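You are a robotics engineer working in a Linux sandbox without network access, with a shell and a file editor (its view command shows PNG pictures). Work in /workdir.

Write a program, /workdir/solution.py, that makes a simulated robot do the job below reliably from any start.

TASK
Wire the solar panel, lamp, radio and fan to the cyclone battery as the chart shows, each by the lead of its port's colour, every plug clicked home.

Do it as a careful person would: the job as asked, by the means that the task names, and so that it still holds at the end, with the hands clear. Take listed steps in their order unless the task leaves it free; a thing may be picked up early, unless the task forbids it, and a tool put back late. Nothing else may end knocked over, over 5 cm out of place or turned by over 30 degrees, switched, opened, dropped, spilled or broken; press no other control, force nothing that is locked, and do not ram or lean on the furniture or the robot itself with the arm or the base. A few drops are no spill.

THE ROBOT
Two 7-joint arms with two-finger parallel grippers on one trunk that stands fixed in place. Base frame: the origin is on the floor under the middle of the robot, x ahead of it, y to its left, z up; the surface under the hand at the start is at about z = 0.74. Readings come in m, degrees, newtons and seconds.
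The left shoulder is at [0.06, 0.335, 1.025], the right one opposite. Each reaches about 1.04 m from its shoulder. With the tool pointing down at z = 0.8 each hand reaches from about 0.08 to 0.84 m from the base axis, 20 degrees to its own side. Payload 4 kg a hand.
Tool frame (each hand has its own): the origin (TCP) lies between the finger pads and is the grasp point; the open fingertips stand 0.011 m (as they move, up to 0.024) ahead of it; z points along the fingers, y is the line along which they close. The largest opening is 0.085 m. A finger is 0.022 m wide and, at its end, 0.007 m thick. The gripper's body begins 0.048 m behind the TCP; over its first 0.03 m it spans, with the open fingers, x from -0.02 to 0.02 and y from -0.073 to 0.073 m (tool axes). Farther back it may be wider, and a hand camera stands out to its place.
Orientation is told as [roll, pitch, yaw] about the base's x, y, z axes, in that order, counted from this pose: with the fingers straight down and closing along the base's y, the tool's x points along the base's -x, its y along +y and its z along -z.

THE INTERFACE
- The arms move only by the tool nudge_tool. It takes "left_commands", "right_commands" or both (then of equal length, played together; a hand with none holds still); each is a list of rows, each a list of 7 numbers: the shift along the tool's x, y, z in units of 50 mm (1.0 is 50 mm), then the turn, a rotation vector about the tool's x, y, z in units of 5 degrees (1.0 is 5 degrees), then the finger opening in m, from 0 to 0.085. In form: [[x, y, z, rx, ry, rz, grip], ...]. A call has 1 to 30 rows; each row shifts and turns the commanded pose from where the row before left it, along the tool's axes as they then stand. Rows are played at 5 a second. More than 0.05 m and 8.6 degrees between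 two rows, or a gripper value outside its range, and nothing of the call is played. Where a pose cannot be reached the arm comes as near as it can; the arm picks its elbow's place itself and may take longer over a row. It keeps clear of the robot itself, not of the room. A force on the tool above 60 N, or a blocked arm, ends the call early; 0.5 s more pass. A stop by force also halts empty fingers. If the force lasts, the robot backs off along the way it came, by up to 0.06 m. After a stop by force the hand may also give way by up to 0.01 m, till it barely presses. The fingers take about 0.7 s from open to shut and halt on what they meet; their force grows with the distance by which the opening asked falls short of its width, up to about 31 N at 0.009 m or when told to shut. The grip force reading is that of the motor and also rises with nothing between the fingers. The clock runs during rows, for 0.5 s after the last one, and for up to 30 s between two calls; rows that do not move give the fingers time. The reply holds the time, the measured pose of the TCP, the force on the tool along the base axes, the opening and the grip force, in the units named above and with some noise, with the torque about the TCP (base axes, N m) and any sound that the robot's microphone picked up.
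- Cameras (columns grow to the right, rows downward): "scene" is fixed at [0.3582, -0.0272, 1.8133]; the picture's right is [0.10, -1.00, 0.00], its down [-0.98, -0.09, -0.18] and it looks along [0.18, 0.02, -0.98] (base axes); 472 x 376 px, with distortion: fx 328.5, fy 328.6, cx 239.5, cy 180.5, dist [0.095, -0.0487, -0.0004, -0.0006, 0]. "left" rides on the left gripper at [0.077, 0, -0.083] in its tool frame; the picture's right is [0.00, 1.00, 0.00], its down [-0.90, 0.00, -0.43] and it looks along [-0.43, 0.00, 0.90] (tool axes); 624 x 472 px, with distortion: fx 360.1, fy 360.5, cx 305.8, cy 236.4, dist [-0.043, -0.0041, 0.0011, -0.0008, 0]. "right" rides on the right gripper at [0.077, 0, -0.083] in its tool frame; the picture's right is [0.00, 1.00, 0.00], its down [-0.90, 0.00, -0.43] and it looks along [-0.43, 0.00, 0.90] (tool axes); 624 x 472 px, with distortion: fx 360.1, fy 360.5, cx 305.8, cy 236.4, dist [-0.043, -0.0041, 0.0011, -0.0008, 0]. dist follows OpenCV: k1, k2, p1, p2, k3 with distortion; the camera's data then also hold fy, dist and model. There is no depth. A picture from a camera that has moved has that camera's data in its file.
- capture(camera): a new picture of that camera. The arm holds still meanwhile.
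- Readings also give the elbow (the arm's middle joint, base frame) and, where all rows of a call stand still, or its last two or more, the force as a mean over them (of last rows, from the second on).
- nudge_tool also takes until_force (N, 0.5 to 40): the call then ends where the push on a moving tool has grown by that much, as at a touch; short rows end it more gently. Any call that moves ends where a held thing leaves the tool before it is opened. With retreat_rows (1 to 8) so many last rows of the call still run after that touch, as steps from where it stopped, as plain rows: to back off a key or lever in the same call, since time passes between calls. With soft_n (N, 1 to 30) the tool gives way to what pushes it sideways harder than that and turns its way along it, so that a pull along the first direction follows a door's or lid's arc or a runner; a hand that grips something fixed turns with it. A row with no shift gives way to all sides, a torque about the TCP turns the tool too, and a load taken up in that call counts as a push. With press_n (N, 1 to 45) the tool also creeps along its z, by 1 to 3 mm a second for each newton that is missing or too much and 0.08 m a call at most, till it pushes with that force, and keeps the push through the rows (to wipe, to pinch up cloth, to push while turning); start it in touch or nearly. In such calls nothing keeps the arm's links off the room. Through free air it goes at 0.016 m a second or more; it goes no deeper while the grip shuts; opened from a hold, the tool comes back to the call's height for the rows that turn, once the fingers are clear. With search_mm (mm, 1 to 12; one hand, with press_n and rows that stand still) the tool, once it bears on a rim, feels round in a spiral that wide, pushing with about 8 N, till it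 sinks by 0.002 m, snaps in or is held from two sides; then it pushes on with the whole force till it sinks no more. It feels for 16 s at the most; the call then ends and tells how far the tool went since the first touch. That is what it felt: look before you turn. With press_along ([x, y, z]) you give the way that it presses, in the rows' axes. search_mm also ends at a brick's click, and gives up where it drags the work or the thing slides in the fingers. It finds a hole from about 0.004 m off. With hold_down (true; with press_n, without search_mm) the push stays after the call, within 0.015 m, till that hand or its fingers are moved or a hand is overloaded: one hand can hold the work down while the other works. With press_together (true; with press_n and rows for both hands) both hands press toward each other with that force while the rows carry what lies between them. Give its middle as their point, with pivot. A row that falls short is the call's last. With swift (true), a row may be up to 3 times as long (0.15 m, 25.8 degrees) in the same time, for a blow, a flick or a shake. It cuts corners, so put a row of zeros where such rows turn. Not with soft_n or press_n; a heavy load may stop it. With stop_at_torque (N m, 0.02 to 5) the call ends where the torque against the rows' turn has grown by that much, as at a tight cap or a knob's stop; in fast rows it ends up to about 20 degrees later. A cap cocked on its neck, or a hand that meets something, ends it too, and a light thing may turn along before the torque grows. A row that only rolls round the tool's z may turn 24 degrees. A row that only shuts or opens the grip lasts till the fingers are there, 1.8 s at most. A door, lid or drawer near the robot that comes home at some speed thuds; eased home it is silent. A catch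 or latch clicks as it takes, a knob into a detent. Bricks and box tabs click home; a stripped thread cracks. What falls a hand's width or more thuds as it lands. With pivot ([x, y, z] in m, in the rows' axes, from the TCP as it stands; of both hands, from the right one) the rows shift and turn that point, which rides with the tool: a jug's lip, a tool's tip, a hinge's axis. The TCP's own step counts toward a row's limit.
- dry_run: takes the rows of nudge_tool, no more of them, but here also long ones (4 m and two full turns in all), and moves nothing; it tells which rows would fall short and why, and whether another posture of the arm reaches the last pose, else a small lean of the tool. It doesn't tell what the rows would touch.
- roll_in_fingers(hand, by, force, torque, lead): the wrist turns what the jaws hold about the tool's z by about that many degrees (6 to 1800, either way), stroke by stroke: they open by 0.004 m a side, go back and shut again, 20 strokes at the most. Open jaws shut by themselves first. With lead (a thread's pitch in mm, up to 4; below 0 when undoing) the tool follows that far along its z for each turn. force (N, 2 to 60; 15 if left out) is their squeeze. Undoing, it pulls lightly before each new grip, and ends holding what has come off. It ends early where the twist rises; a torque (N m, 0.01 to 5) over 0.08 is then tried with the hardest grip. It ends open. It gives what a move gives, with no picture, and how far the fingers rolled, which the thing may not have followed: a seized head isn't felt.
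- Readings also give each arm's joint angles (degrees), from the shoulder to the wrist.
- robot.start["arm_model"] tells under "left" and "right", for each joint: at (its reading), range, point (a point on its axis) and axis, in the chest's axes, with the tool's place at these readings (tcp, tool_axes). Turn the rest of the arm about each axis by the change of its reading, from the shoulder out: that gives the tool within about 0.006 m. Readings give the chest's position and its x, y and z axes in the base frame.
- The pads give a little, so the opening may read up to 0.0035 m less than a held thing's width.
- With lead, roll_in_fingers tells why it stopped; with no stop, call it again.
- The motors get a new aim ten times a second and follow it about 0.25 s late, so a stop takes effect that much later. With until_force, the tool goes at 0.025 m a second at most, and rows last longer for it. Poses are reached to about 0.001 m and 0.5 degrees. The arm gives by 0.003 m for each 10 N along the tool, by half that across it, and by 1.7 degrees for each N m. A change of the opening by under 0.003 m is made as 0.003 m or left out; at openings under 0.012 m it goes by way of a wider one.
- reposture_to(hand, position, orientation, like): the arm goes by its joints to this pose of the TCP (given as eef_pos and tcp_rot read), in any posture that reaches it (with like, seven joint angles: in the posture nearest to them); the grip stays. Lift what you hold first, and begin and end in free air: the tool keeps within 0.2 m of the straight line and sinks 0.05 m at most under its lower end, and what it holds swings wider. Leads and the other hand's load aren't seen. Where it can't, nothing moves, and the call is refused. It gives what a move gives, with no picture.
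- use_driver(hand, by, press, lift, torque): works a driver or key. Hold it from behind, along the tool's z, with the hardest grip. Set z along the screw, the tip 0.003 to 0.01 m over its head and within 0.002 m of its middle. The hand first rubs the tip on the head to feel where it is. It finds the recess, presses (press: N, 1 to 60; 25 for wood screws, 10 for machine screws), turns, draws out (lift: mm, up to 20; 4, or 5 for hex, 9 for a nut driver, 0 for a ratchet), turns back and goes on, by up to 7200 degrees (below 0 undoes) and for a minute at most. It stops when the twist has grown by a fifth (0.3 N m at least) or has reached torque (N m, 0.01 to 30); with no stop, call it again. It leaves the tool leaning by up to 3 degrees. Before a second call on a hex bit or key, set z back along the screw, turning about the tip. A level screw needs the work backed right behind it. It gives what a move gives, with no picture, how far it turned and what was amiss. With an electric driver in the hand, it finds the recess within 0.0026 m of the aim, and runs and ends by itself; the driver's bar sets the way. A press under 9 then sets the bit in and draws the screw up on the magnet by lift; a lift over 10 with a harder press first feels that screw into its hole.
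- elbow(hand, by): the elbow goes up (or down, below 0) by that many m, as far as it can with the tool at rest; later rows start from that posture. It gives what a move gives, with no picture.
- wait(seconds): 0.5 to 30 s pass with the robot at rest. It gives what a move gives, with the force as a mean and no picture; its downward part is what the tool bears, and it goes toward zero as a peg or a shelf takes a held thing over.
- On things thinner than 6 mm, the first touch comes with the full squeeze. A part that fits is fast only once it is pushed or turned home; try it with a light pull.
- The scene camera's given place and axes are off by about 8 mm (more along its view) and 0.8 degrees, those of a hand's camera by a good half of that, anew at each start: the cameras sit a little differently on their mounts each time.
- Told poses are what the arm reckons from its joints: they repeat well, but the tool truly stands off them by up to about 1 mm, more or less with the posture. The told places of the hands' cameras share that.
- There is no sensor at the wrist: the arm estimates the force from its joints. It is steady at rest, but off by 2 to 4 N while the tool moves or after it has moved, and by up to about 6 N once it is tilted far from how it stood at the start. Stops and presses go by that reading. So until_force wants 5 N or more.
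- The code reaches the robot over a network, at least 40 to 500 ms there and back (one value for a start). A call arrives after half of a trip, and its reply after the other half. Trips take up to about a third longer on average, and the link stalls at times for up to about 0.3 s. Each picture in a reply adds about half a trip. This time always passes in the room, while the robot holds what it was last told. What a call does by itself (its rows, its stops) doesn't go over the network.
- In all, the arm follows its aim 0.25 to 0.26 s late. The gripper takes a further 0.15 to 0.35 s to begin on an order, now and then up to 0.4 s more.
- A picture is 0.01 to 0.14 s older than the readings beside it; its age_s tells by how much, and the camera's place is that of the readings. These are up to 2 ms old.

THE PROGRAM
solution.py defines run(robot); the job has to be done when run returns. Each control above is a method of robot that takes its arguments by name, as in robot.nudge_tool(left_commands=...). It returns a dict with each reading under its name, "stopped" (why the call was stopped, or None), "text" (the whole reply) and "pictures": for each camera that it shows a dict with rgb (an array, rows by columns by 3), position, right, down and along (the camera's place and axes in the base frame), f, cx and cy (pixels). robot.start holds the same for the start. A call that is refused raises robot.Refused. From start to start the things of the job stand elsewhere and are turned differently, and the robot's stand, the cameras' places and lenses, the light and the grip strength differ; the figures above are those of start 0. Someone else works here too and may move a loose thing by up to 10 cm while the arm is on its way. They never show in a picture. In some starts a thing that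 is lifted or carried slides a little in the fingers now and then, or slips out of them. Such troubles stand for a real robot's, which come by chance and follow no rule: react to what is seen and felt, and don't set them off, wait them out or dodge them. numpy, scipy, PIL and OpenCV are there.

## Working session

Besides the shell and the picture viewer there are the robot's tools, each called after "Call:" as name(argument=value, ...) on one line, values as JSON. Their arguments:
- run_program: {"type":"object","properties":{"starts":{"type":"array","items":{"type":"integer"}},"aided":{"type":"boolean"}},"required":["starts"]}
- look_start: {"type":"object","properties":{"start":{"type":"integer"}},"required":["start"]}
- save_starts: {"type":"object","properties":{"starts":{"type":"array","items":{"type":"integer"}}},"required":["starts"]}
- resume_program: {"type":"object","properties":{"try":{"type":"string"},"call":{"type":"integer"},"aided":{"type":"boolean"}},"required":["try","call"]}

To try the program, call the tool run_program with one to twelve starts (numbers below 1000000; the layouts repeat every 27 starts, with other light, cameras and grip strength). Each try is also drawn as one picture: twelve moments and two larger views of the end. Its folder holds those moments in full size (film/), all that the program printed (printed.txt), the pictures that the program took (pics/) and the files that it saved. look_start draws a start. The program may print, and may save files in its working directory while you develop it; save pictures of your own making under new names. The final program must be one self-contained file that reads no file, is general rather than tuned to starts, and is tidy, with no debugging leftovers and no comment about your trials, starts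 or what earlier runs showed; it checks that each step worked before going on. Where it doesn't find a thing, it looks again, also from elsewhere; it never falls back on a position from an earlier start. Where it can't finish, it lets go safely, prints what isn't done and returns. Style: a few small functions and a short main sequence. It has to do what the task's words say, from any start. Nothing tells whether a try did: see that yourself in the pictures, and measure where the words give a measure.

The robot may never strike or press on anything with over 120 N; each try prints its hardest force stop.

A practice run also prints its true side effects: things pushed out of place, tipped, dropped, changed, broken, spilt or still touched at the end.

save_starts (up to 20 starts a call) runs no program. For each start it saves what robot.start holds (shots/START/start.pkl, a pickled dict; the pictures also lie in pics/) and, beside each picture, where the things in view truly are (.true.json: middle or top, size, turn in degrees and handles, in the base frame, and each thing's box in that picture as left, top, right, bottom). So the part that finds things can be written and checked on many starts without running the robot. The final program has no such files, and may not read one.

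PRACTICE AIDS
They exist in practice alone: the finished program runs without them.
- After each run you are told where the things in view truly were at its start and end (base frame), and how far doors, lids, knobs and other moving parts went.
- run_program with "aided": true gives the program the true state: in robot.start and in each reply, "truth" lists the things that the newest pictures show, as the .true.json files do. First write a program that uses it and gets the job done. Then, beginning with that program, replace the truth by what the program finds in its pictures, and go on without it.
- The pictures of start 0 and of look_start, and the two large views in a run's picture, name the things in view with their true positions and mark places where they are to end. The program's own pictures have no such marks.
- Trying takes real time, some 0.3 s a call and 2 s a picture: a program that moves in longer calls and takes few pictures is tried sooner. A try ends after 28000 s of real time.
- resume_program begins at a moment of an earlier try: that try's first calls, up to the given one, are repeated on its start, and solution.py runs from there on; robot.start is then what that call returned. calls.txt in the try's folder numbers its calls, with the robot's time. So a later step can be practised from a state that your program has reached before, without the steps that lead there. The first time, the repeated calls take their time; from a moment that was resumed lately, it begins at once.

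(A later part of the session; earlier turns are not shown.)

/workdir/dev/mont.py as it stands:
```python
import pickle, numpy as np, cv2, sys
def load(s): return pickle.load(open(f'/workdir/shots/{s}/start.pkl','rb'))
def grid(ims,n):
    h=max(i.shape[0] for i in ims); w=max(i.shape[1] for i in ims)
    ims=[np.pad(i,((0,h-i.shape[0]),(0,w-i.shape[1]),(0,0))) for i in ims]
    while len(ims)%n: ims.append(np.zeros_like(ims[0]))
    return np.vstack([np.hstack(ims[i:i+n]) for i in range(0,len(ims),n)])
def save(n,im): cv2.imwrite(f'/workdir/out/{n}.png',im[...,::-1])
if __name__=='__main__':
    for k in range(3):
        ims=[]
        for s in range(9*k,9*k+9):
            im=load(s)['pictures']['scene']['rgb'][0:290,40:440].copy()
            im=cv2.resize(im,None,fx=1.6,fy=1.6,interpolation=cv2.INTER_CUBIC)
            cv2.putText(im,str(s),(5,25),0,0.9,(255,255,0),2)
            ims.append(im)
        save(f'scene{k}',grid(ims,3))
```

View /workdir/out/scene0.png

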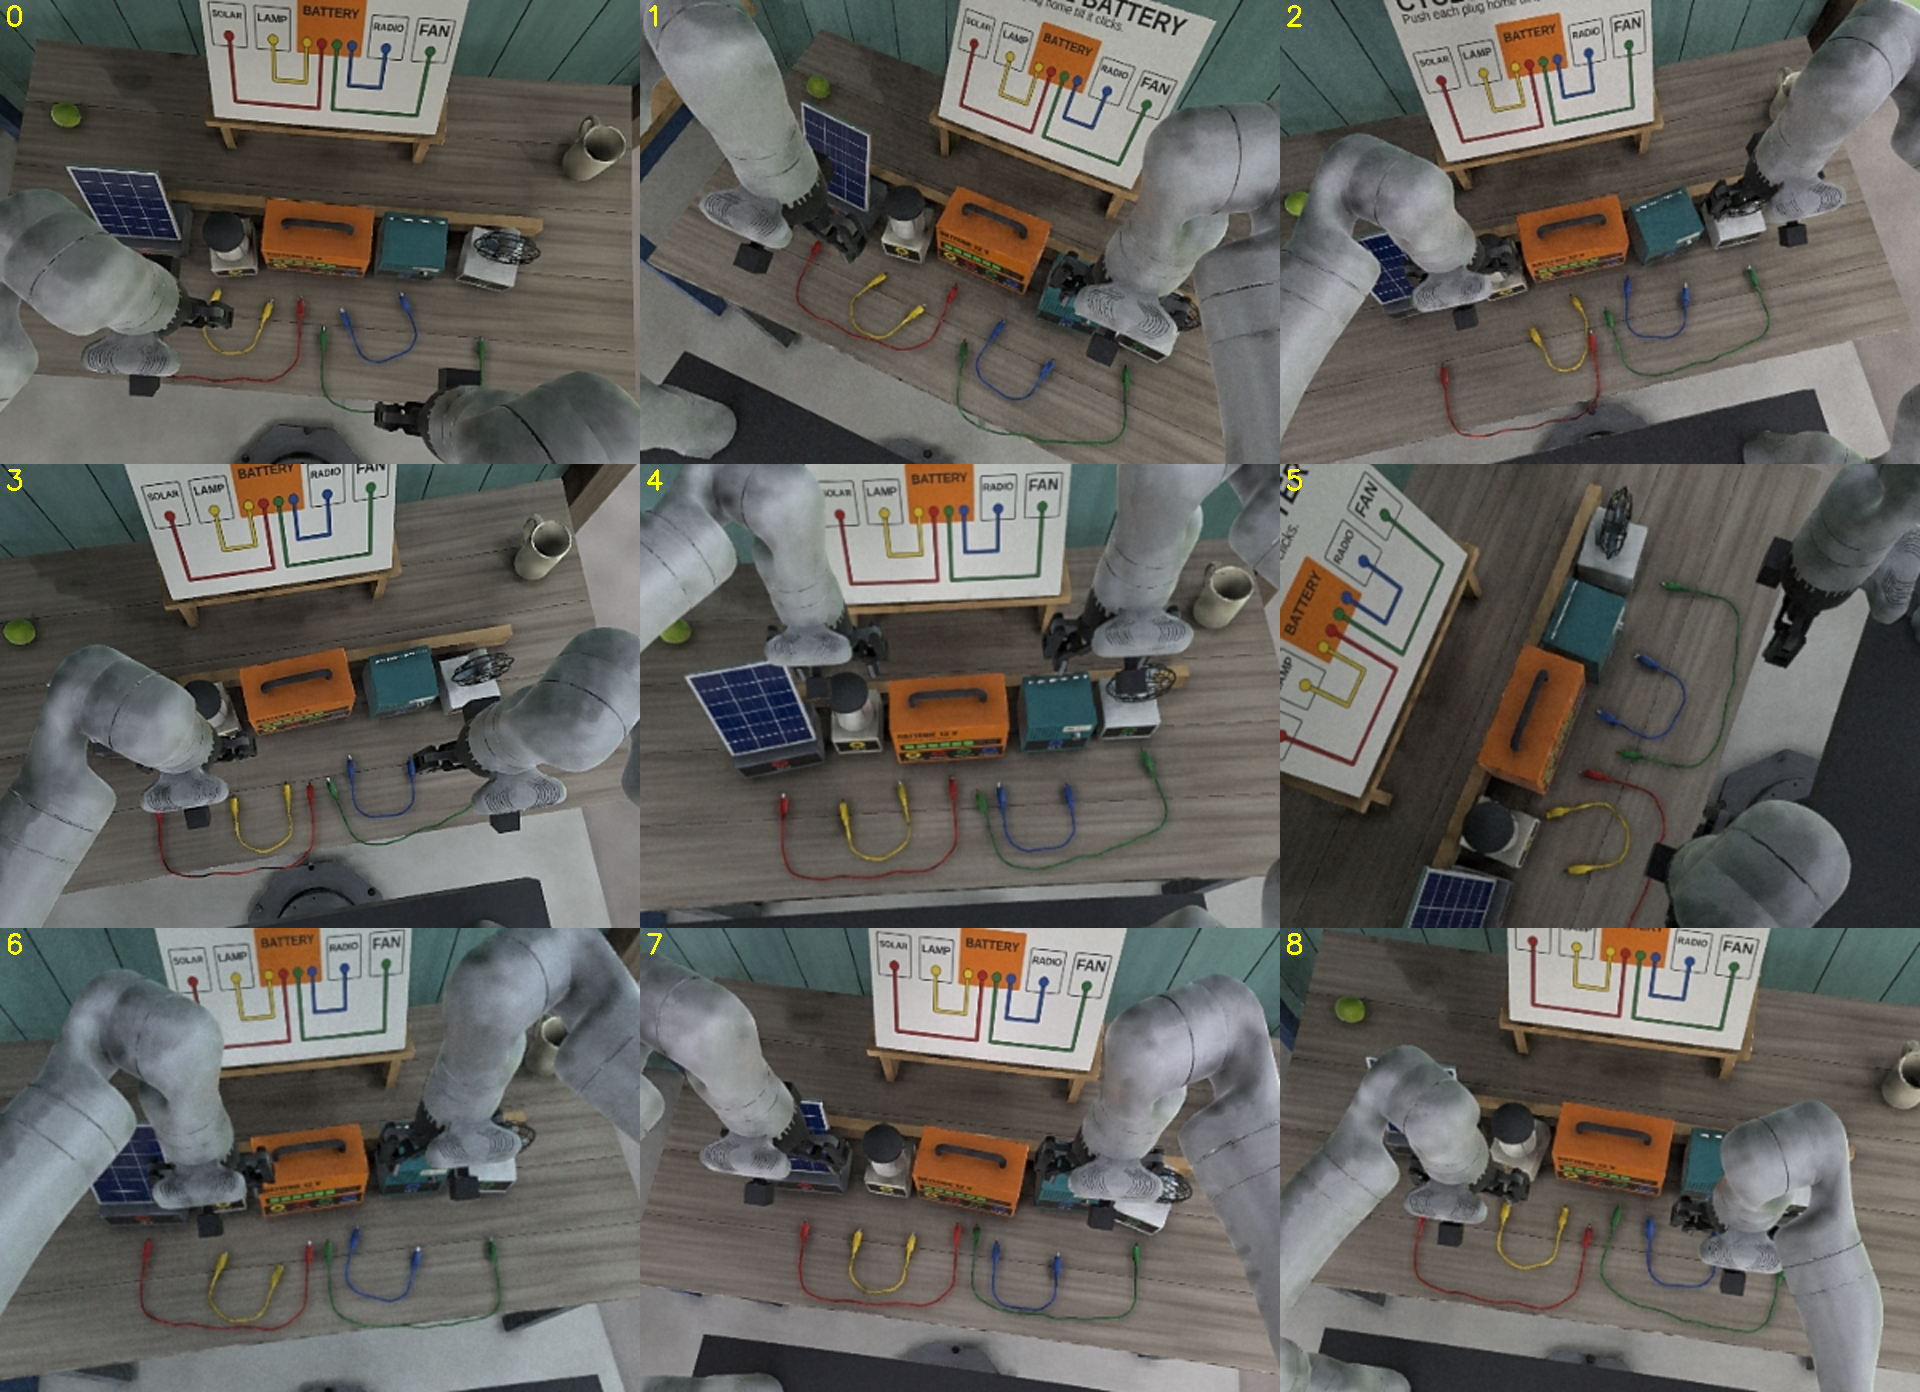

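View /workdir/out/scene1.png

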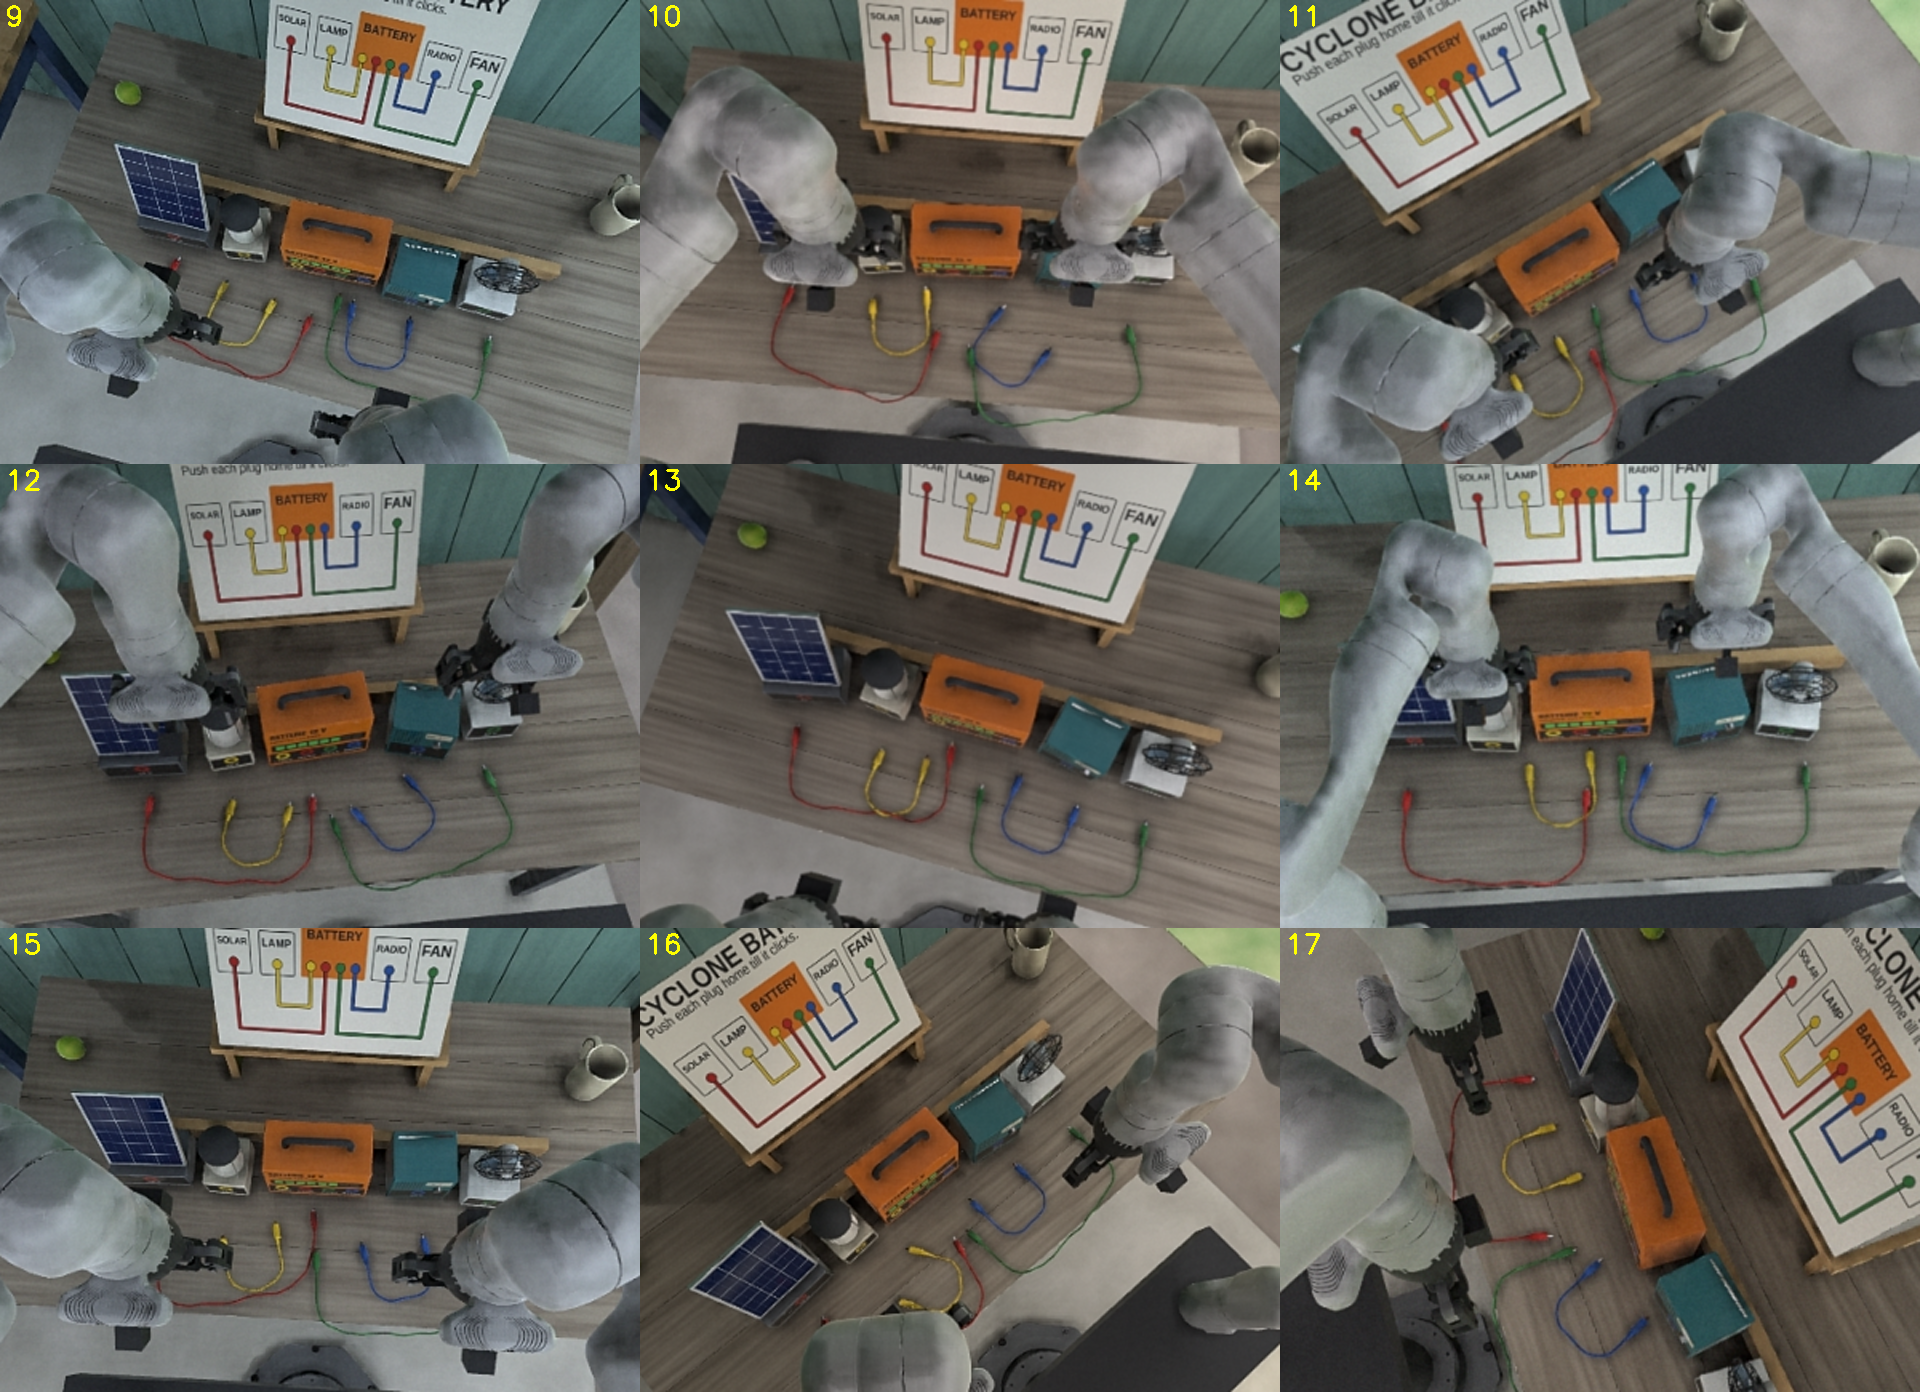

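View /workdir/out/scene2.png

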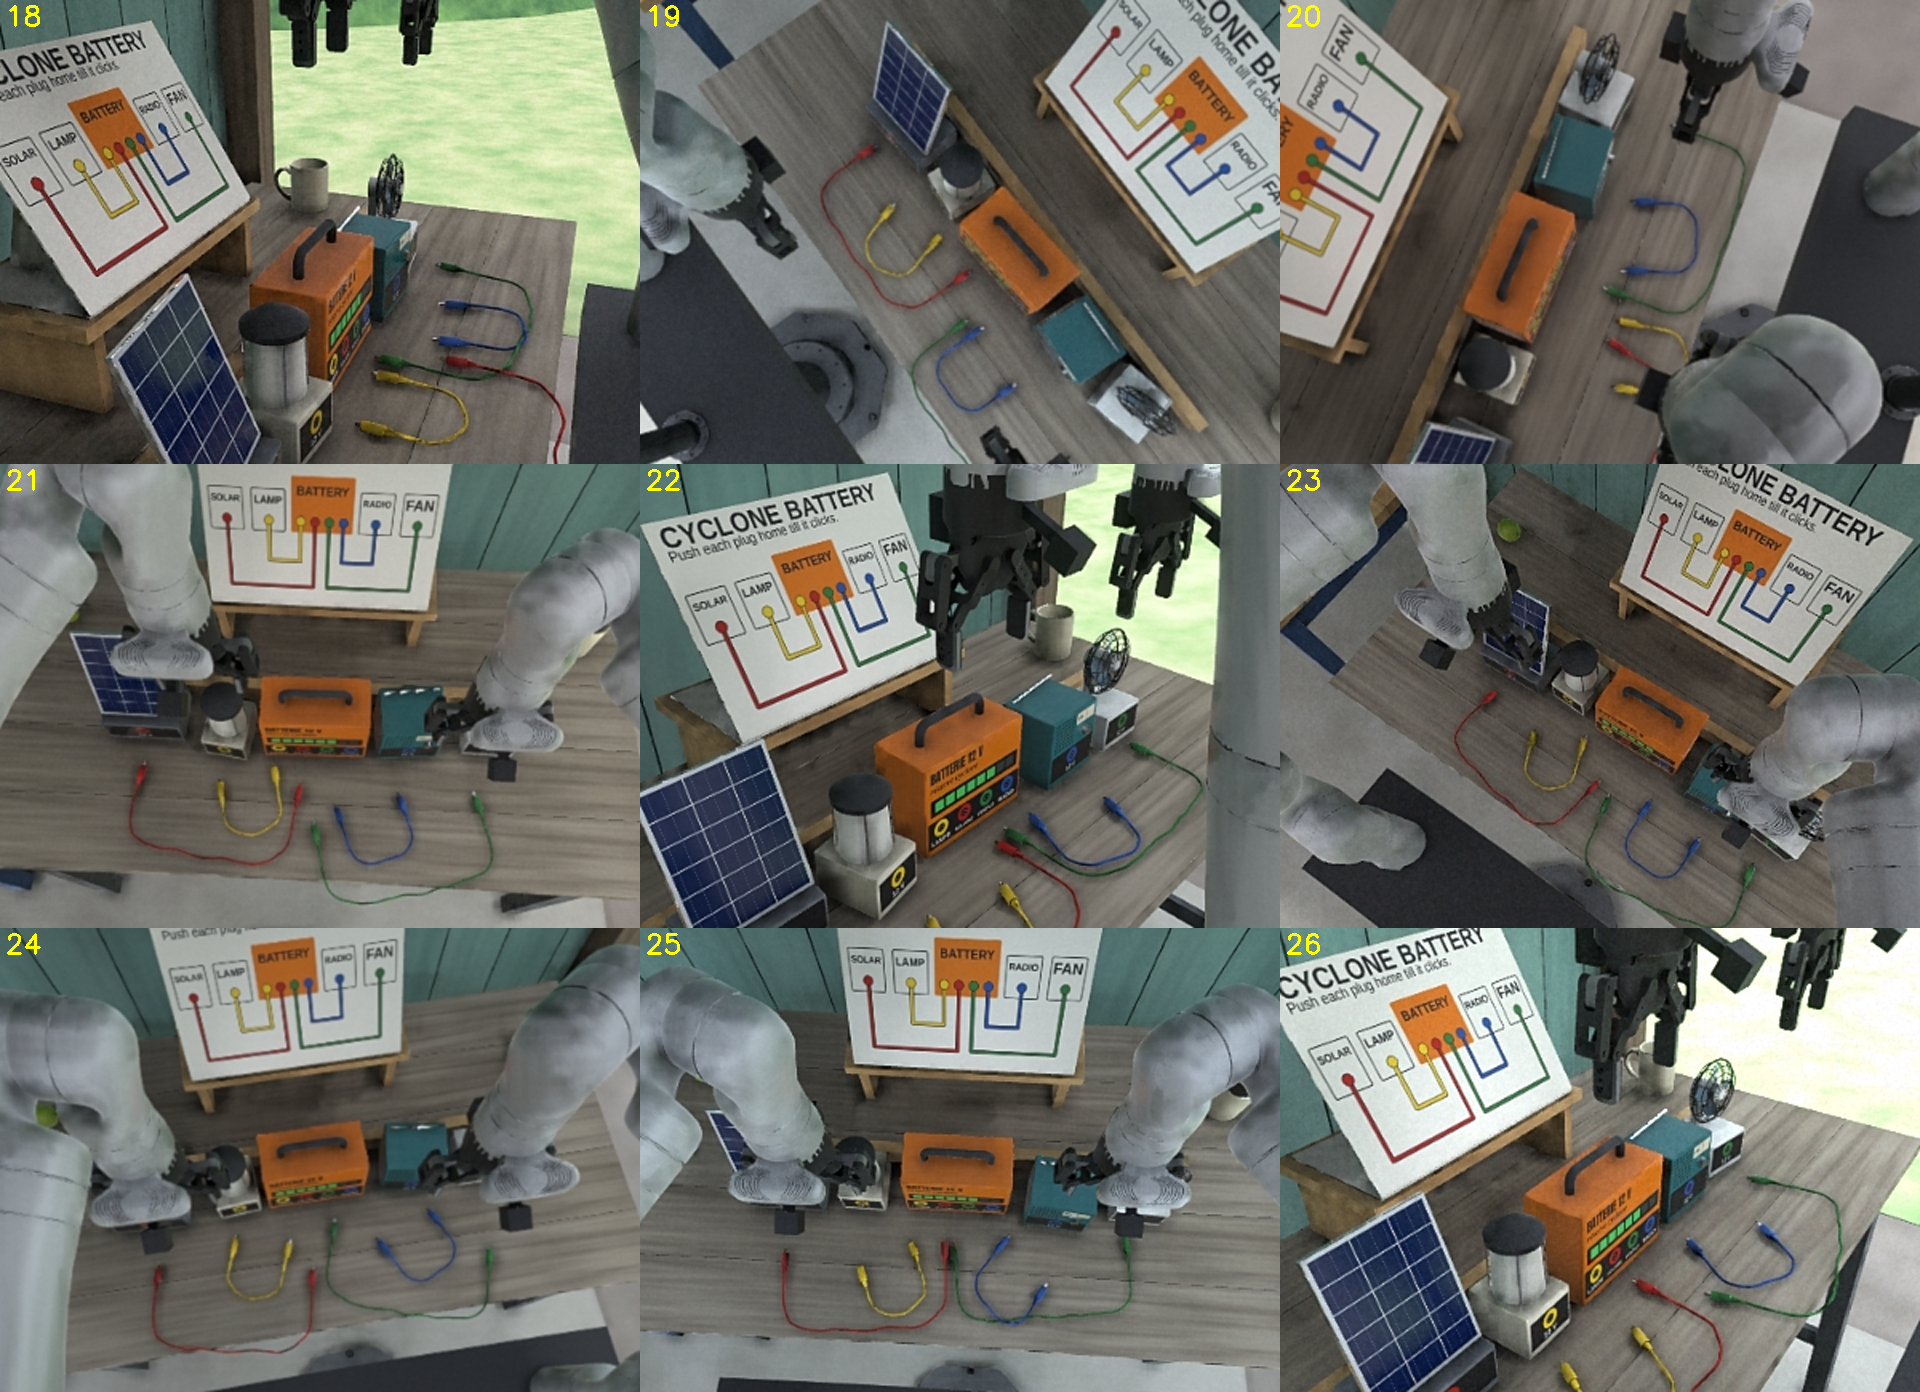

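```bash
cd /workdir; python3 - <<'E'
import sys; sys.path.insert(0,'dev')
from mont import *
for s in range(30):
    d=load(s); p=d['pictures']
    print(s,d['left_eef_pos'],d['right_eef_pos'],d['chest position'],d['left_tcp_rot'],[ (c,p[c]['rgb'].shape[:2],p[c]['f']) for c in p], p['scene']['position'])
    if s<6:
        for h in ['left','right']:
            print('    ',h,np.round(p[h]['position']-d[h+'_eef_pos'],4),p[h]['along'],p[h]['right'],p[h]['cx'],p[h]['cy'],p[h]['dist'],p[h]['model'])
ims=[load(s)['pictures'][h]['rgb'][::-1,::-1] for s in (1,2,4) for h in ('left','right')]
save('hand',grid(ims,2))
E
```

```text
0 [0.4328, 0.1545, 1.1433] [0.3375, -0.1671, 1.1844] [-0.0001, 0.0, 1.0249] [0.0, 0.0, 0.0] [('scene', (376, 472), 328.5), ('right', (472, 624), 360.1), ('left', (472, 624), 360.1)] [ 0.3582 -0.0272  1.8133]
     left [-0.0773 -0.0007  0.0831] [ 0.4289  0.0011 -0.9033] [-1.0e-04  1.0e+00  1.2e-03] 305.8 236.4 [-0.043  -0.0041  0.0011 -0.0008  0.    ] radial
     right [-0.0777  0.0004  0.083 ] [ 4.292e-01  8.000e-04 -9.032e-01] [1.e-04 1.e+00 1.e-03] 305.8 236.4 [-0.043  -0.0041  0.0011 -0.0008  0.    ] radial
1 [0.344, 0.152, 1.1639] [0.4085, -0.2111, 1.1591] [0.0002, -0.0, 1.0248] [0.0, 0.0, 0.0] [('scene', (376, 472), 324.2), ('right', (472, 624), 360.1), ('left', (472, 624), 360.1)] [ 0.1365 -0.129   1.771 ]
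     left [-0.0765 -0.0011  0.0834] [ 4.290e-01  1.000e-04 -9.033e-01] [-2.e-04  1.e+00  1.e-04] 305.8 236.4 [-0.043  -0.0041  0.0011 -0.0008  0.    ] radial
     right [-0.0779 -0.0001  0.0832] [ 4.304e-01  4.000e-04 -9.027e-01] [-4.e-04  1.e+00  2.e-04] 305.8 236.4 [-0.043  -0.0041  0.0011 -0.0008  0.    ] radial
2 [0.4452, 0.1138, 1.0726] [0.4509, -0.3037, 1.1054] [-0.0, -0.0001, 1.0248] [0.0, 0.0, 0.0] [('scene', (376, 472), 316.1), ('right', (472, 624), 360.1), ('left', (472, 624), 360.1)] [ 0.2253 -0.0272  1.8045]
     left [-0.0777 -0.0004  0.083 ] [ 4.297e-01  7.000e-04 -9.030e-01] [-2.e-04  1.e+00  7.e-04] 305.8 236.4 [-0.043  -0.0041  0.0011 -0.0008  0.    ] radial
     right [-0.0771  0.0005  0.0831] [ 4.313e-01  6.000e-04 -9.022e-01] [5.e-04 1.e+00 9.e-04] 305.8 236.4 [-0.043  -0.0041  0.0011 -0.0008  0.    ] radial
3 [0.4493, 0.0987, 1.1002] [0.3894, -0.244, 1.1332] [0.0, -0.0, 1.0249] [0.1, -0.2, 0.0] [('scene', (376, 472), 324.3), ('right', (472, 624), 360.1), ('left', (472, 624), 360.1)] [ 0.3327 -0.0376  1.8229]
     left [-0.0786  0.0005  0.0823] [ 4.342e-01  7.000e-04 -9.009e-01] [6.0e-04 1.0e+00 1.1e-03] 305.8 236.4 [-0.043  -0.0041  0.0011 -0.0008  0.    ] radial
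     right [-0.0764 -0.0002  0.0833] [ 0.4319  0.0011 -0.9019] [-2.e-03  1.e+00  3.e-04] 305.8 236.4 [-0.043  -0.0041  0.0011 -0.0008  0.    ] radial
4 [0.4478, 0.1049, 1.0727] [0.3972, -0.2313, 1.1445] [0.0, 0.0001, 1.0247] [0.0, -0.1, 0.0] [('scene', (376, 472), 361.2), ('right', (472, 624), 360.1), ('left', (472, 624), 360.1)] [ 0.0485 -0.0423  1.7828]
     left [-0.0764 -0.0008  0.0833] [ 0.4313  0.     -0.9022] [5.e-04 1.e+00 2.e-04] 305.8 236.4 [-0.043  -0.0041  0.0011 -0.0008  0.    ] radial
     right [-0.0775 -0.0001  0.0833] [ 4.299e-01  8.000e-04 -9.029e-01] [-2.e-04  1.e+00  8.e-04] 305.8 236.4 [-0.043  -0.0041  0.0011 -0.0008  0.    ] radial
5 [0.3789, 0.2599, 1.1397] [0.3719, -0.0555, 1.1454] [-0.0001, 0.0001, 1.0248] [0.1, -0.1, -0.1] [('scene', (376, 472), 396.1), ('right', (472, 624), 360.1), ('left', (472, 624), 360.1)] [0.4676 0.2784 1.8198]
     left [-0.0763  0.0006  0.0831] [ 0.431   0.001  -0.9023] [0.0011 1.     0.0017] 305.8 236.4 [-0.043  -0.0041  0.0011 -0.0008  0.    ] radial
     right [-0.0766 -0.0005  0.0834] [ 4.300e-01 -8.000e-04 -9.028e-01] [-2.e-04  1.e+00 -9.e-04] 305.8 236.4 [-0.043  -0.0041  0.0011 -0.0008  0.    ] radial
6 [0.4393, 0.1364, 1.0987] [0.4388, -0.1378, 1.1235] [0.0001, -0.0001, 1.0248] [0.0, 0.0, -0.1] [('scene', (376, 472), 334.5), ('right', (472, 624), 360.1), ('left', (472, 624), 360.1)] [0.1381 0.0447 1.7645]
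7 [0.4067, 0.2141, 1.1176] [0.4257, -0.1732, 1.1345] [-0.0, -0.0, 1.0247] [0.0, 0.0, 0.1] [('scene', (376, 472), 330.5), ('right', (472, 624), 360.1), ('left', (472, 624), 360.1)] [ 0.1696 -0.0503  1.7987]
8 [0.3453, 0.1491, 1.1663] [0.3309, -0.1804, 1.2008] [0.0, -0.0001, 1.025] [0.0, 0.0, 0.0] [('scene', (376, 472), 475.3), ('right', (472, 624), 360.1), ('left', (472, 624), 360.1)] [ 0.1059 -0.0548  2.1432]
9 [0.4266, 0.1717, 1.1273] [0.3576, -0.1155, 1.1628] [-0.0001, 0.0001, 1.0248] [0.1, 0.0, 0.0] [('scene', (376, 472), 319.8), ('right', (472, 624), 360.1), ('left', (472, 624), 360.1)] [ 0.3733 -0.0518  1.8161]
10 [0.4121, 0.2045, 1.1375] [0.451, -0.0905, 1.0933] [-0.0, -0.0001, 1.025] [-0.1, -0.1, 0.1] [('scene', (376, 472), 335.0), ('right', (472, 624), 360.1), ('left', (472, 624), 360.1)] [0.2259 0.0373 1.819 ]
11 [0.3754, 0.2644, 1.1465] [0.375, -0.0309, 1.0731] [-0.0, 0.0002, 1.025] [-0.1, 0.0, -0.2] [('scene', (376, 472), 344.6), ('right', (472, 624), 360.1), ('left', (472, 624), 360.1)] [0.2844 0.1659 1.8229]
12 [0.3995, 0.2275, 1.1446] [0.4292, -0.1632, 1.1049] [-0.0, -0.0002, 1.0248] [0.0, -0.1, 0.1] [('scene', (376, 472), 341.3), ('right', (472, 624), 360.1), ('left', (472, 624), 360.1)] [0.0727 0.0985 1.7619]
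13 [0.3313, 0.1782, 1.1929] [0.3725, -0.0518, 1.1408] [0.0001, -0.0, 1.0248] [0.0, -0.1, 0.0] [('scene', (376, 472), 344.6), ('right', (472, 624), 360.1), ('left', (472, 624), 360.1)] [0.4548 0.0506 1.8384]
14 [0.4126, 0.2026, 1.0998] [0.4479, -0.104, 1.1234] [0.0, -0.0, 1.0248] [0.0, 0.0, 0.0] [('scene', (376, 472), 504.4), ('right', (472, 624), 360.1), ('left', (472, 624), 360.1)] [-0.0148  0.0654  2.1335]
15 [0.3408, 0.1587, 1.2026] [0.3402, -0.1605, 1.2022] [-0.0, -0.0002, 1.0248] [-0.1, 0.1, 0.2] [('scene', (376, 472), 329.5), ('right', (472, 624), 360.1), ('left', (472, 624), 360.1)] [ 0.2787 -0.0174  1.8006]
16 [0.3551, 0.1239, 1.1609] [0.395, -0.2365, 1.1116] [0.0, 0.0, 1.0249] [0.0, 0.0, 0.0] [('scene', (376, 472), 320.9), ('right', (472, 624), 360.1), ('left', (472, 624), 360.1)] [0.3566 0.0725 1.8038]
17 [0.4375, 0.1405, 1.0931] [0.3583, -0.1155, 1.1798] [-0.0001, 0.0, 1.0249] [0.0, 0.0, 0.0] [('scene', (376, 472), 386.2), ('right', (472, 624), 360.1), ('left', (472, 624), 360.1)] [ 0.4488 -0.3013  1.7706]
18 [0.4598, 0.0032, 1.1659] [0.4625, -0.4261, 1.0985] [0.0001, -0.0001, 1.0248] [0.0, 0.0, 0.1] [('scene', (376, 472), 441.7), ('right', (472, 624), 360.1), ('left', (472, 624), 360.1)] [0.2121 0.6779 1.2679]
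19 [0.3638, 0.0967, 1.1788] [0.4208, -0.3437, 1.1247] [0.0, 0.0001, 1.0249] [0.0, 0.0, 0.0] [('scene', (376, 472), 353.0), ('right', (472, 624), 360.1), ('left', (472, 624), 360.1)] [ 0.4642 -0.1771  1.8365]
20 [0.3314, 0.1771, 1.1969] [0.4266, -0.1712, 1.1245] [0.0, 0.0001, 1.0247] [0.0, 0.0, 0.0] [('scene', (376, 472), 402.6), ('right', (472, 624), 360.1), ('left', (472, 624), 360.1)] [0.4169 0.2178 1.8295]
21 [0.4589, 0.0299, 1.1855] [0.4374, -0.3231, 1.1009] [-0.0001, 0.0001, 1.0249] [0.0, -0.1, 0.1] [('scene', (376, 472), 344.7), ('right', (472, 624), 360.1), ('left', (472, 624), 360.1)] [ 0.1483 -0.1194  1.7591]
22 [0.4081, 0.2118, 1.141] [0.4397, -0.1341, 1.0726] [-0.0001, -0.0001, 1.0248] [0.0, 0.0, 0.1] [('scene', (376, 472), 442.1), ('right', (472, 624), 360.1), ('left', (472, 624), 360.1)] [0.0274 0.6515 1.4121]
23 [0.3957, 0.2348, 1.1798] [0.4312, -0.1585, 1.1062] [-0.0, -0.0, 1.0248] [0.0, -0.1, 0.1] [('scene', (376, 472), 315.7), ('right', (472, 624), 360.1), ('left', (472, 624), 360.1)] [ 0.1974 -0.077   1.7956]
24 [0.3893, 0.2448, 1.1755] [0.3542, -0.1264, 1.1726] [0.0002, -0.0001, 1.0249] [0.0, 0.0, 0.1] [('scene', (376, 472), 331.0), ('right', (472, 624), 360.1), ('left', (472, 624), 360.1)] [0.15   0.1005 1.796 ]
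25 [0.4078, 0.2123, 1.1357] [0.4328, -0.155, 1.1103] [-0.0002, 0.0001, 1.0249] [-0.1, -0.1, 0.0] [('scene', (376, 472), 338.9), ('right', (472, 624), 360.1), ('left', (472, 624), 360.1)] [0.1633 0.0225 1.7962]
26 [0.4162, 0.1955, 1.1532] [0.415, -0.1978, 1.0933] [0.0001, 0.0001, 1.025] [0.0, 0.0, 0.0] [('scene', (376, 472), 430.2), ('right', (472, 624), 360.1), ('left', (472, 624), 360.1)] [0.1185 0.6615 1.4086]
27 [0.437, 0.142, 1.1145] [0.4137, -0.2012, 1.1527] [-0.0, 0.0001, 1.0248] [0.4, 0.0, -0.2] [('scene', (376, 472), 376.1), ('right', (472, 624), 360.1), ('left', (472, 624), 360.1)] [0.1398 0.6176 1.4281]
28 [0.3569, 0.1187, 1.1892] [0.3567, -0.1183, 1.1641] [0.0002, -0.0, 1.0246] [0.0, 0.0, 0.0] [('scene', (376, 472), 392.7), ('right', (472, 624), 360.1), ('left', (472, 624), 360.1)] [0.146  0.4797 1.6244]
29 [0.3622, 0.1012, 1.1437] [0.3866, -0.2502, 1.1159] [0.0, -0.0, 1.0247] [0.0, -0.1, 0.0] [('scene', (376, 472), 317.0), ('right', (472, 624), 360.1), ('left', (472, 624), 360.1)] [ 0.1427 -0.1959  1.7736]
```

View /workdir/out/hand.png

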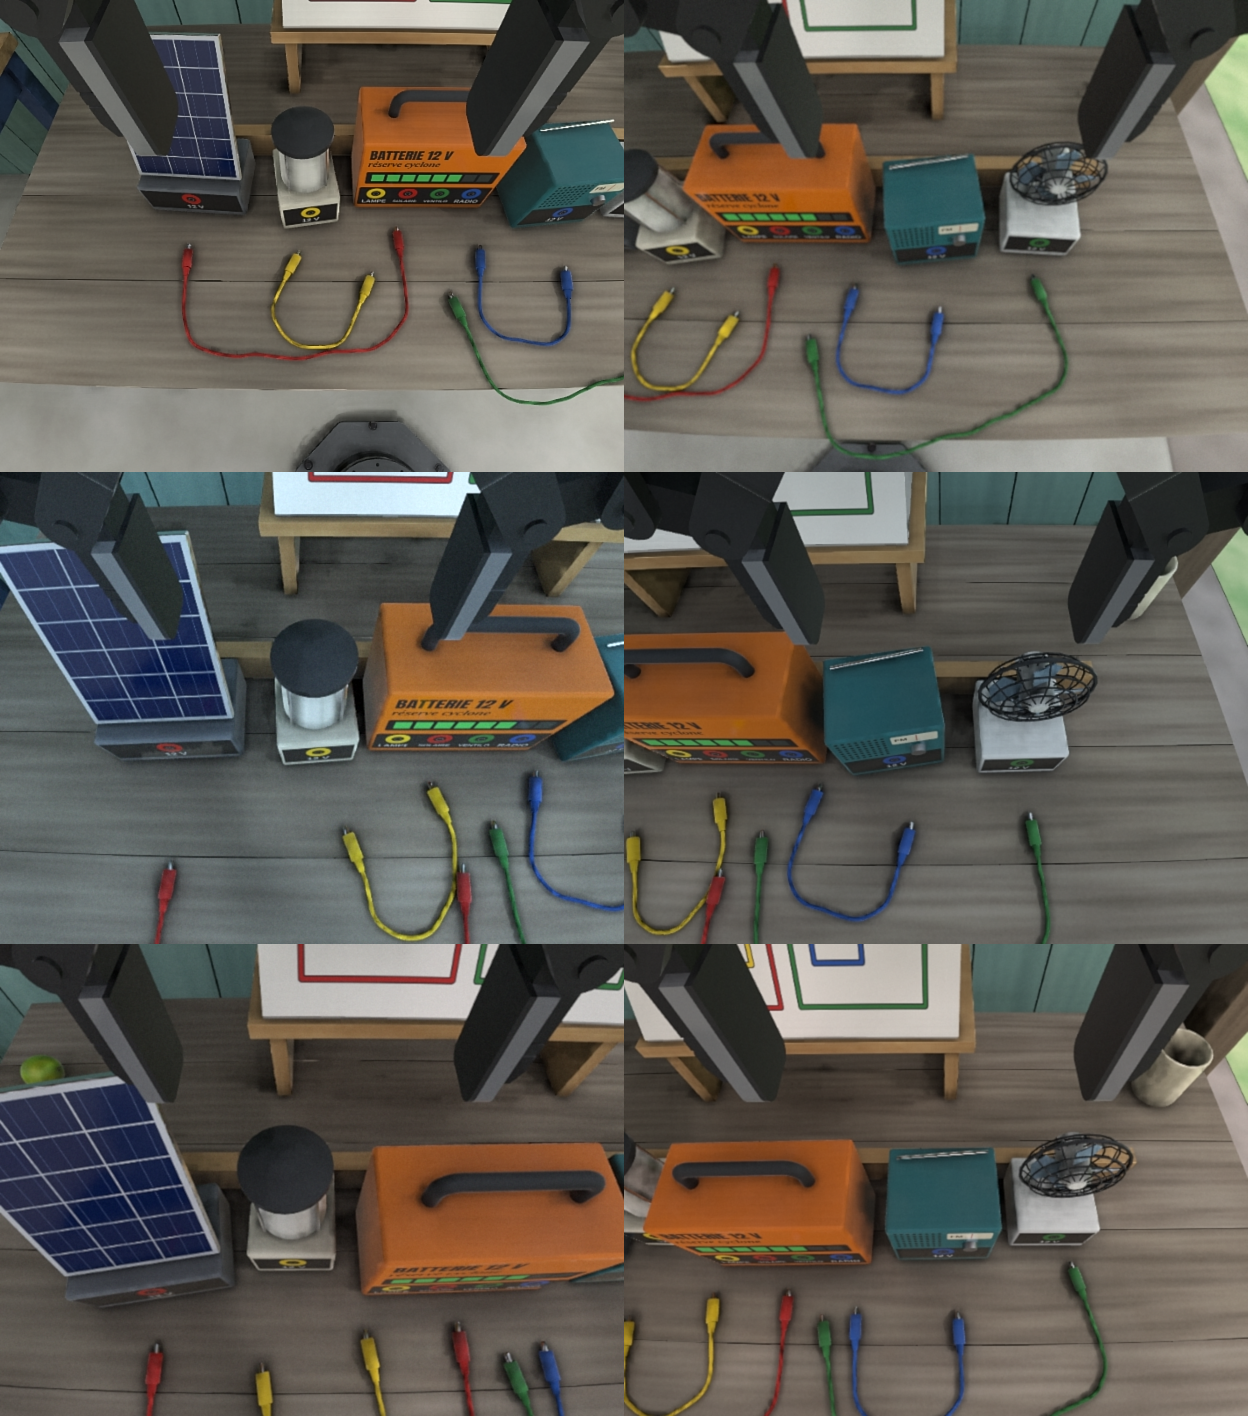

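```bash
cd /workdir; cat > dev/lib.py <<'E'
import numpy as np, cv2, pickle
from scipy.spatial.transform import Rotation as Rot
DOWN=np.diag([-1.,1,-1])
def rot_of(rpy): return Rot.from_euler('xyz',rpy,degrees=True).as_matrix()@DOWN
def aim(yaw,tilt,roll=0): return Rot.from_euler('ZYX',[yaw,-tilt,roll],degrees=True).as_matrix()@DOWN
class Arm:
    def __init__(s,robot,side):
        s.robot,s.side=robot,side; s.read(robot.start); s.grip=0.085; s.n=0
    def read(s,r):
        s.r=r; s.p=np.array(r[s.side+'_eef_pos']); s.R=rot_of(r[s.side+'_tcp_rot'])
        s.F=np.array(r[s.side+'_wrist_force']); s.w=r[s.side+'_width']; return r
    def rows(s,p,R,step=0.045,turn=8.0,n=None):
        rv=Rot.from_matrix(s.R.T@R).as_rotvec(); d=np.array(p)-s.p
        n=n or int(max(1,np.ceil(np.linalg.norm(d)/step),np.ceil(np.degrees(np.linalg.norm(rv))/turn)))
        out=[]
        for i in range(n):
            Ri=s.R@Rot.from_rotvec(rv*i/n).as_matrix()
            out.append([*(Ri.T@d/n/0.05),*(np.degrees(rv)/n/5),s.grip])
        return [[float(v) for v in r] for r in out]
    def go(s,p,R=None,grip=None,step=0.045,still=0,**kw):
        if grip is not None: s.grip=grip
        R=s.R if R is None else R
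        rows=s.rows(p,R,step)+[[0]*6+[s.grip]]*still
        r=s.read(s.robot.nudge_tool(**{s.side+'_commands':rows},**kw))
        print(f"t={r['time_s']:.1f} go {np.round(p,4)} err {np.round((s.p-p)*1e3,1)} rot {np.degrees(Rot.from_matrix(s.R.T@R).magnitude()):.2f} F {s.F} w {s.w} ff {r[s.side+'_finger_force']} stop {r['stopped']} pics {list(r.get('pictures',{}))}")
        return r
    def look(s,name=None):
        r=s.read(s.robot.capture(camera=s.side))
        if name: pickle.dump(r,open(name+'.pkl','wb'))
        return r['pictures'][s.side]
E
cat > solution.py <<'E'
import sys,os; sys.path.insert(0,'/workdir/dev')
from lib import *
def run(robot):
    print(os.getcwd(), [a for a in dir(robot) if not a.startswith('_')])
    L=Arm(robot,'left')
    r=L.go([0.40,0.17,0.90],aim(0,25)); print(r['text']); print(r.keys())
    L.look('a0')
    L.go([0.48,0.16,0.80],aim(9,30)); L.look('a1')
    L.go([0.50,0.163,0.785],aim(9,30)); L.look('a2')
    L.go([0.50,0.04,0.80],aim(0,30)); L.look('a3')
    L.go([0.45,0.19,0.80],aim(0,0),grip=0.03); L.look('a4')
    L.go([0.43,0.19,0.775],aim(-90,0),grip=0.085); L.look('a5')
    L.go([0.43,0.19,0.80],aim(-24,25),grip=0.0); L.look('a6')
    r=robot.wait(seconds=0.5); print(r['text'])
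    print(robot.dry_run(left_commands=L.rows([0.7,-0.3,0.8],aim(0,25),n=1)))
E
```

```text
(no output)
```

Call:
run_program(starts=[1], aided=true)

```text
start 1: the program crashed; ended at 3 s after 2 calls; force stops 0; side effects: none; picture: runs/004_start1/film.png
truly, at the start (base frame, m): red lead middle [0.367, 0.181, 0.743]; red plug middle [0.494, 0.036, 0.746], turned -87.0 degrees; red plug middle [0.464, 0.346, 0.746], turned -87.0 degrees; yellow lead middle [0.374, 0.166, 0.743]; yellow plug middle [0.424, 0.086, 0.746], turned -113.0 degrees; yellow plug middle [0.457, 0.192, 0.746], turned -114.0 degrees; blue lead middle [0.376, -0.126, 0.743]; blue plug middle [0.464, -0.081, 0.746], turned -100.0 degrees; blue plug middle [0.431, -0.202, 0.746], turned -100.0 degrees; green lead middle [0.329, -0.221, 0.742]; green plug middle [0.393, -0.036, 0.746], turned -72.0 degrees; green plug middle [0.48, -0.346, 0.746], turned -72.0 degrees; storm radio middle [0.574, -0.195, 0.808], turned -84.0 degrees; battery fan middle [0.587, -0.348, 0.838], turned -94.0 degrees; storm lamp middle [0.572, 0.174, 0.827], turned -81.0 degrees; cyclone battery middle [0.605, 0.0, 0.835], turned -90.0 degrees
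truly, at the end (base frame, m): red lead middle [0.367, 0.181, 0.743]; red plug middle [0.494, 0.036, 0.746], turned -87.0 degrees; red plug middle [0.464, 0.346, 0.746], turned -87.0 degrees; yellow lead middle [0.374, 0.166, 0.743]; yellow plug middle [0.424, 0.086, 0.746], turned -113.0 degrees; yellow plug middle [0.457, 0.192, 0.746], turned -114.0 degrees; blue lead middle [0.376, -0.126, 0.743]; blue plug middle [0.464, -0.081, 0.746], turned -100.0 degrees; blue plug middle [0.431, -0.202, 0.746], turned -100.0 degrees; green lead middle [0.329, -0.221, 0.742]; green plug middle [0.393, -0.036, 0.746], turned -72.0 degrees; green plug middle [0.48, -0.346, 0.746], turned -72.0 degrees; storm lamp middle [0.572, 0.174, 0.827], turned -81.0 degrees; solar panel middle [0.595, 0.338, 0.862], turned -94.0 degrees; cyclone battery middle [0.605, 0.0, 0.835], turned -90.0 degrees; storm radio middle [0.574, -0.195, 0.808], turned -84.0 degrees
/workdir/runs/004_start1 ['Refused', 'start']
t=2.3 go [0.4  0.17 0.9 ] err [-0.5  0.5 -0.2] rot 0.41 F [-0.5  2.1  1.4] w 0.0853 ff 0.1 stop None pics []
time_s: 2.3
left_eef_pos: [0.3995, 0.1705, 0.8998]
left_tcp_rot: [0.0, -24.6, 0.1]
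left_wrist_force: [-0.5, 2.1, 1.4]
left_moment: [-0.48, 0.09, -0.1]
left_width: 0.0853
left_finger_force: 0.1
left_joint angles: [35.5, 11.3, -1.7, 133.2, 45.2, 21.4, 102.3]
left_elbow: [0.1301, 0.286, 1.4369]
right_eef_pos: [0.4085, -0.211, 1.1591]
right_tcp_rot: [0.0, 0.0, 0.1]
right_wrist_force: [0.8, -0.2, -0.8]
right_moment: [0.0, 0.06, 0.04]
right_width: 0.0853
right_finger_force: 0.1
right_joint angles: [-22.2, 12.9, -53.5, 76.4, 10.4, 95.7, 150.5]
right_elbow: [0.1391, -0.3709, 1.4359]
left joints allow a turn about the tool's z of: [80.0, -360.0]
chest position: [0.0002, -0.0, 1.0248]
chest axes: [[1.0, 0.0, 0.0], [0.0, 1.0, -0.0001], [0.0, 0.0001, 1.0]]
dict_keys(['stopped', 'text', 'time_s', 'left_eef_pos', 'left_tcp_rot', 'left_wrist_force', 'left_moment', 'left_width', 'left_finger_force', 'left_joint angles', 'left_elbow', 'right_eef_pos', 'right_tcp_rot', 'right_wrist_force', 'right_moment', 'right_width', 'right_finger_force', 'right_joint angles', 'right_elbow', "left joints allow a turn about the tool's z of", 'chest position', 'chest axes', 'truth', 'pictures'])
Traceback (most recent call last):
  File "solution.py", line 7, in run
    L.look('a0')
    ~~~~~~^^^^^^
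  File "/workdir/dev/lib.py", line 28, in look
    r=s.read(s.robot.capture(camera=s.side))
  File "/workdir/dev/lib.py", line 10, in read
    s.r=r; s.p=np.array(r[s.side+'_eef_pos']); s.R=rot_of(r[s.side+'_tcp_rot'])
                        ~^^^^^^^^^^^^^^^^^^^
KeyError: 'left_eef_pos'
```

```bash
cd /workdir; python3 - <<'E'
s=open('dev/lib.py').read()
s=s.replace("r=s.read(s.robot.capture(camera=s.side))","r=s.robot.capture(camera=s.side); r['p']=s.p; r['R']=s.R; r['w']=s.w")
open('dev/lib.py','w').write(s)
s=open('solution.py').read()
s=s.replace("; print(r['text']); print(r.keys())","; r=robot.capture(camera='left'); print(r.keys(), r['text'])").replace("r=robot.wait(seconds=0.5); print(r['text'])","")
s=s.replace("print(robot.dry_run(left_commands=L.rows([0.7,-0.3,0.8],aim(0,25),n=1)))","print(robot.dry_run(left_commands=L.rows([0.9,-0.6,0.8],aim(0,25),n=1)));print(robot.dry_run(left_commands=L.rows([0.6,0.3,0.8],aim(0,25),n=1)))")
open('solution.py','w').write(s)
E
```

```text
(no output)
```

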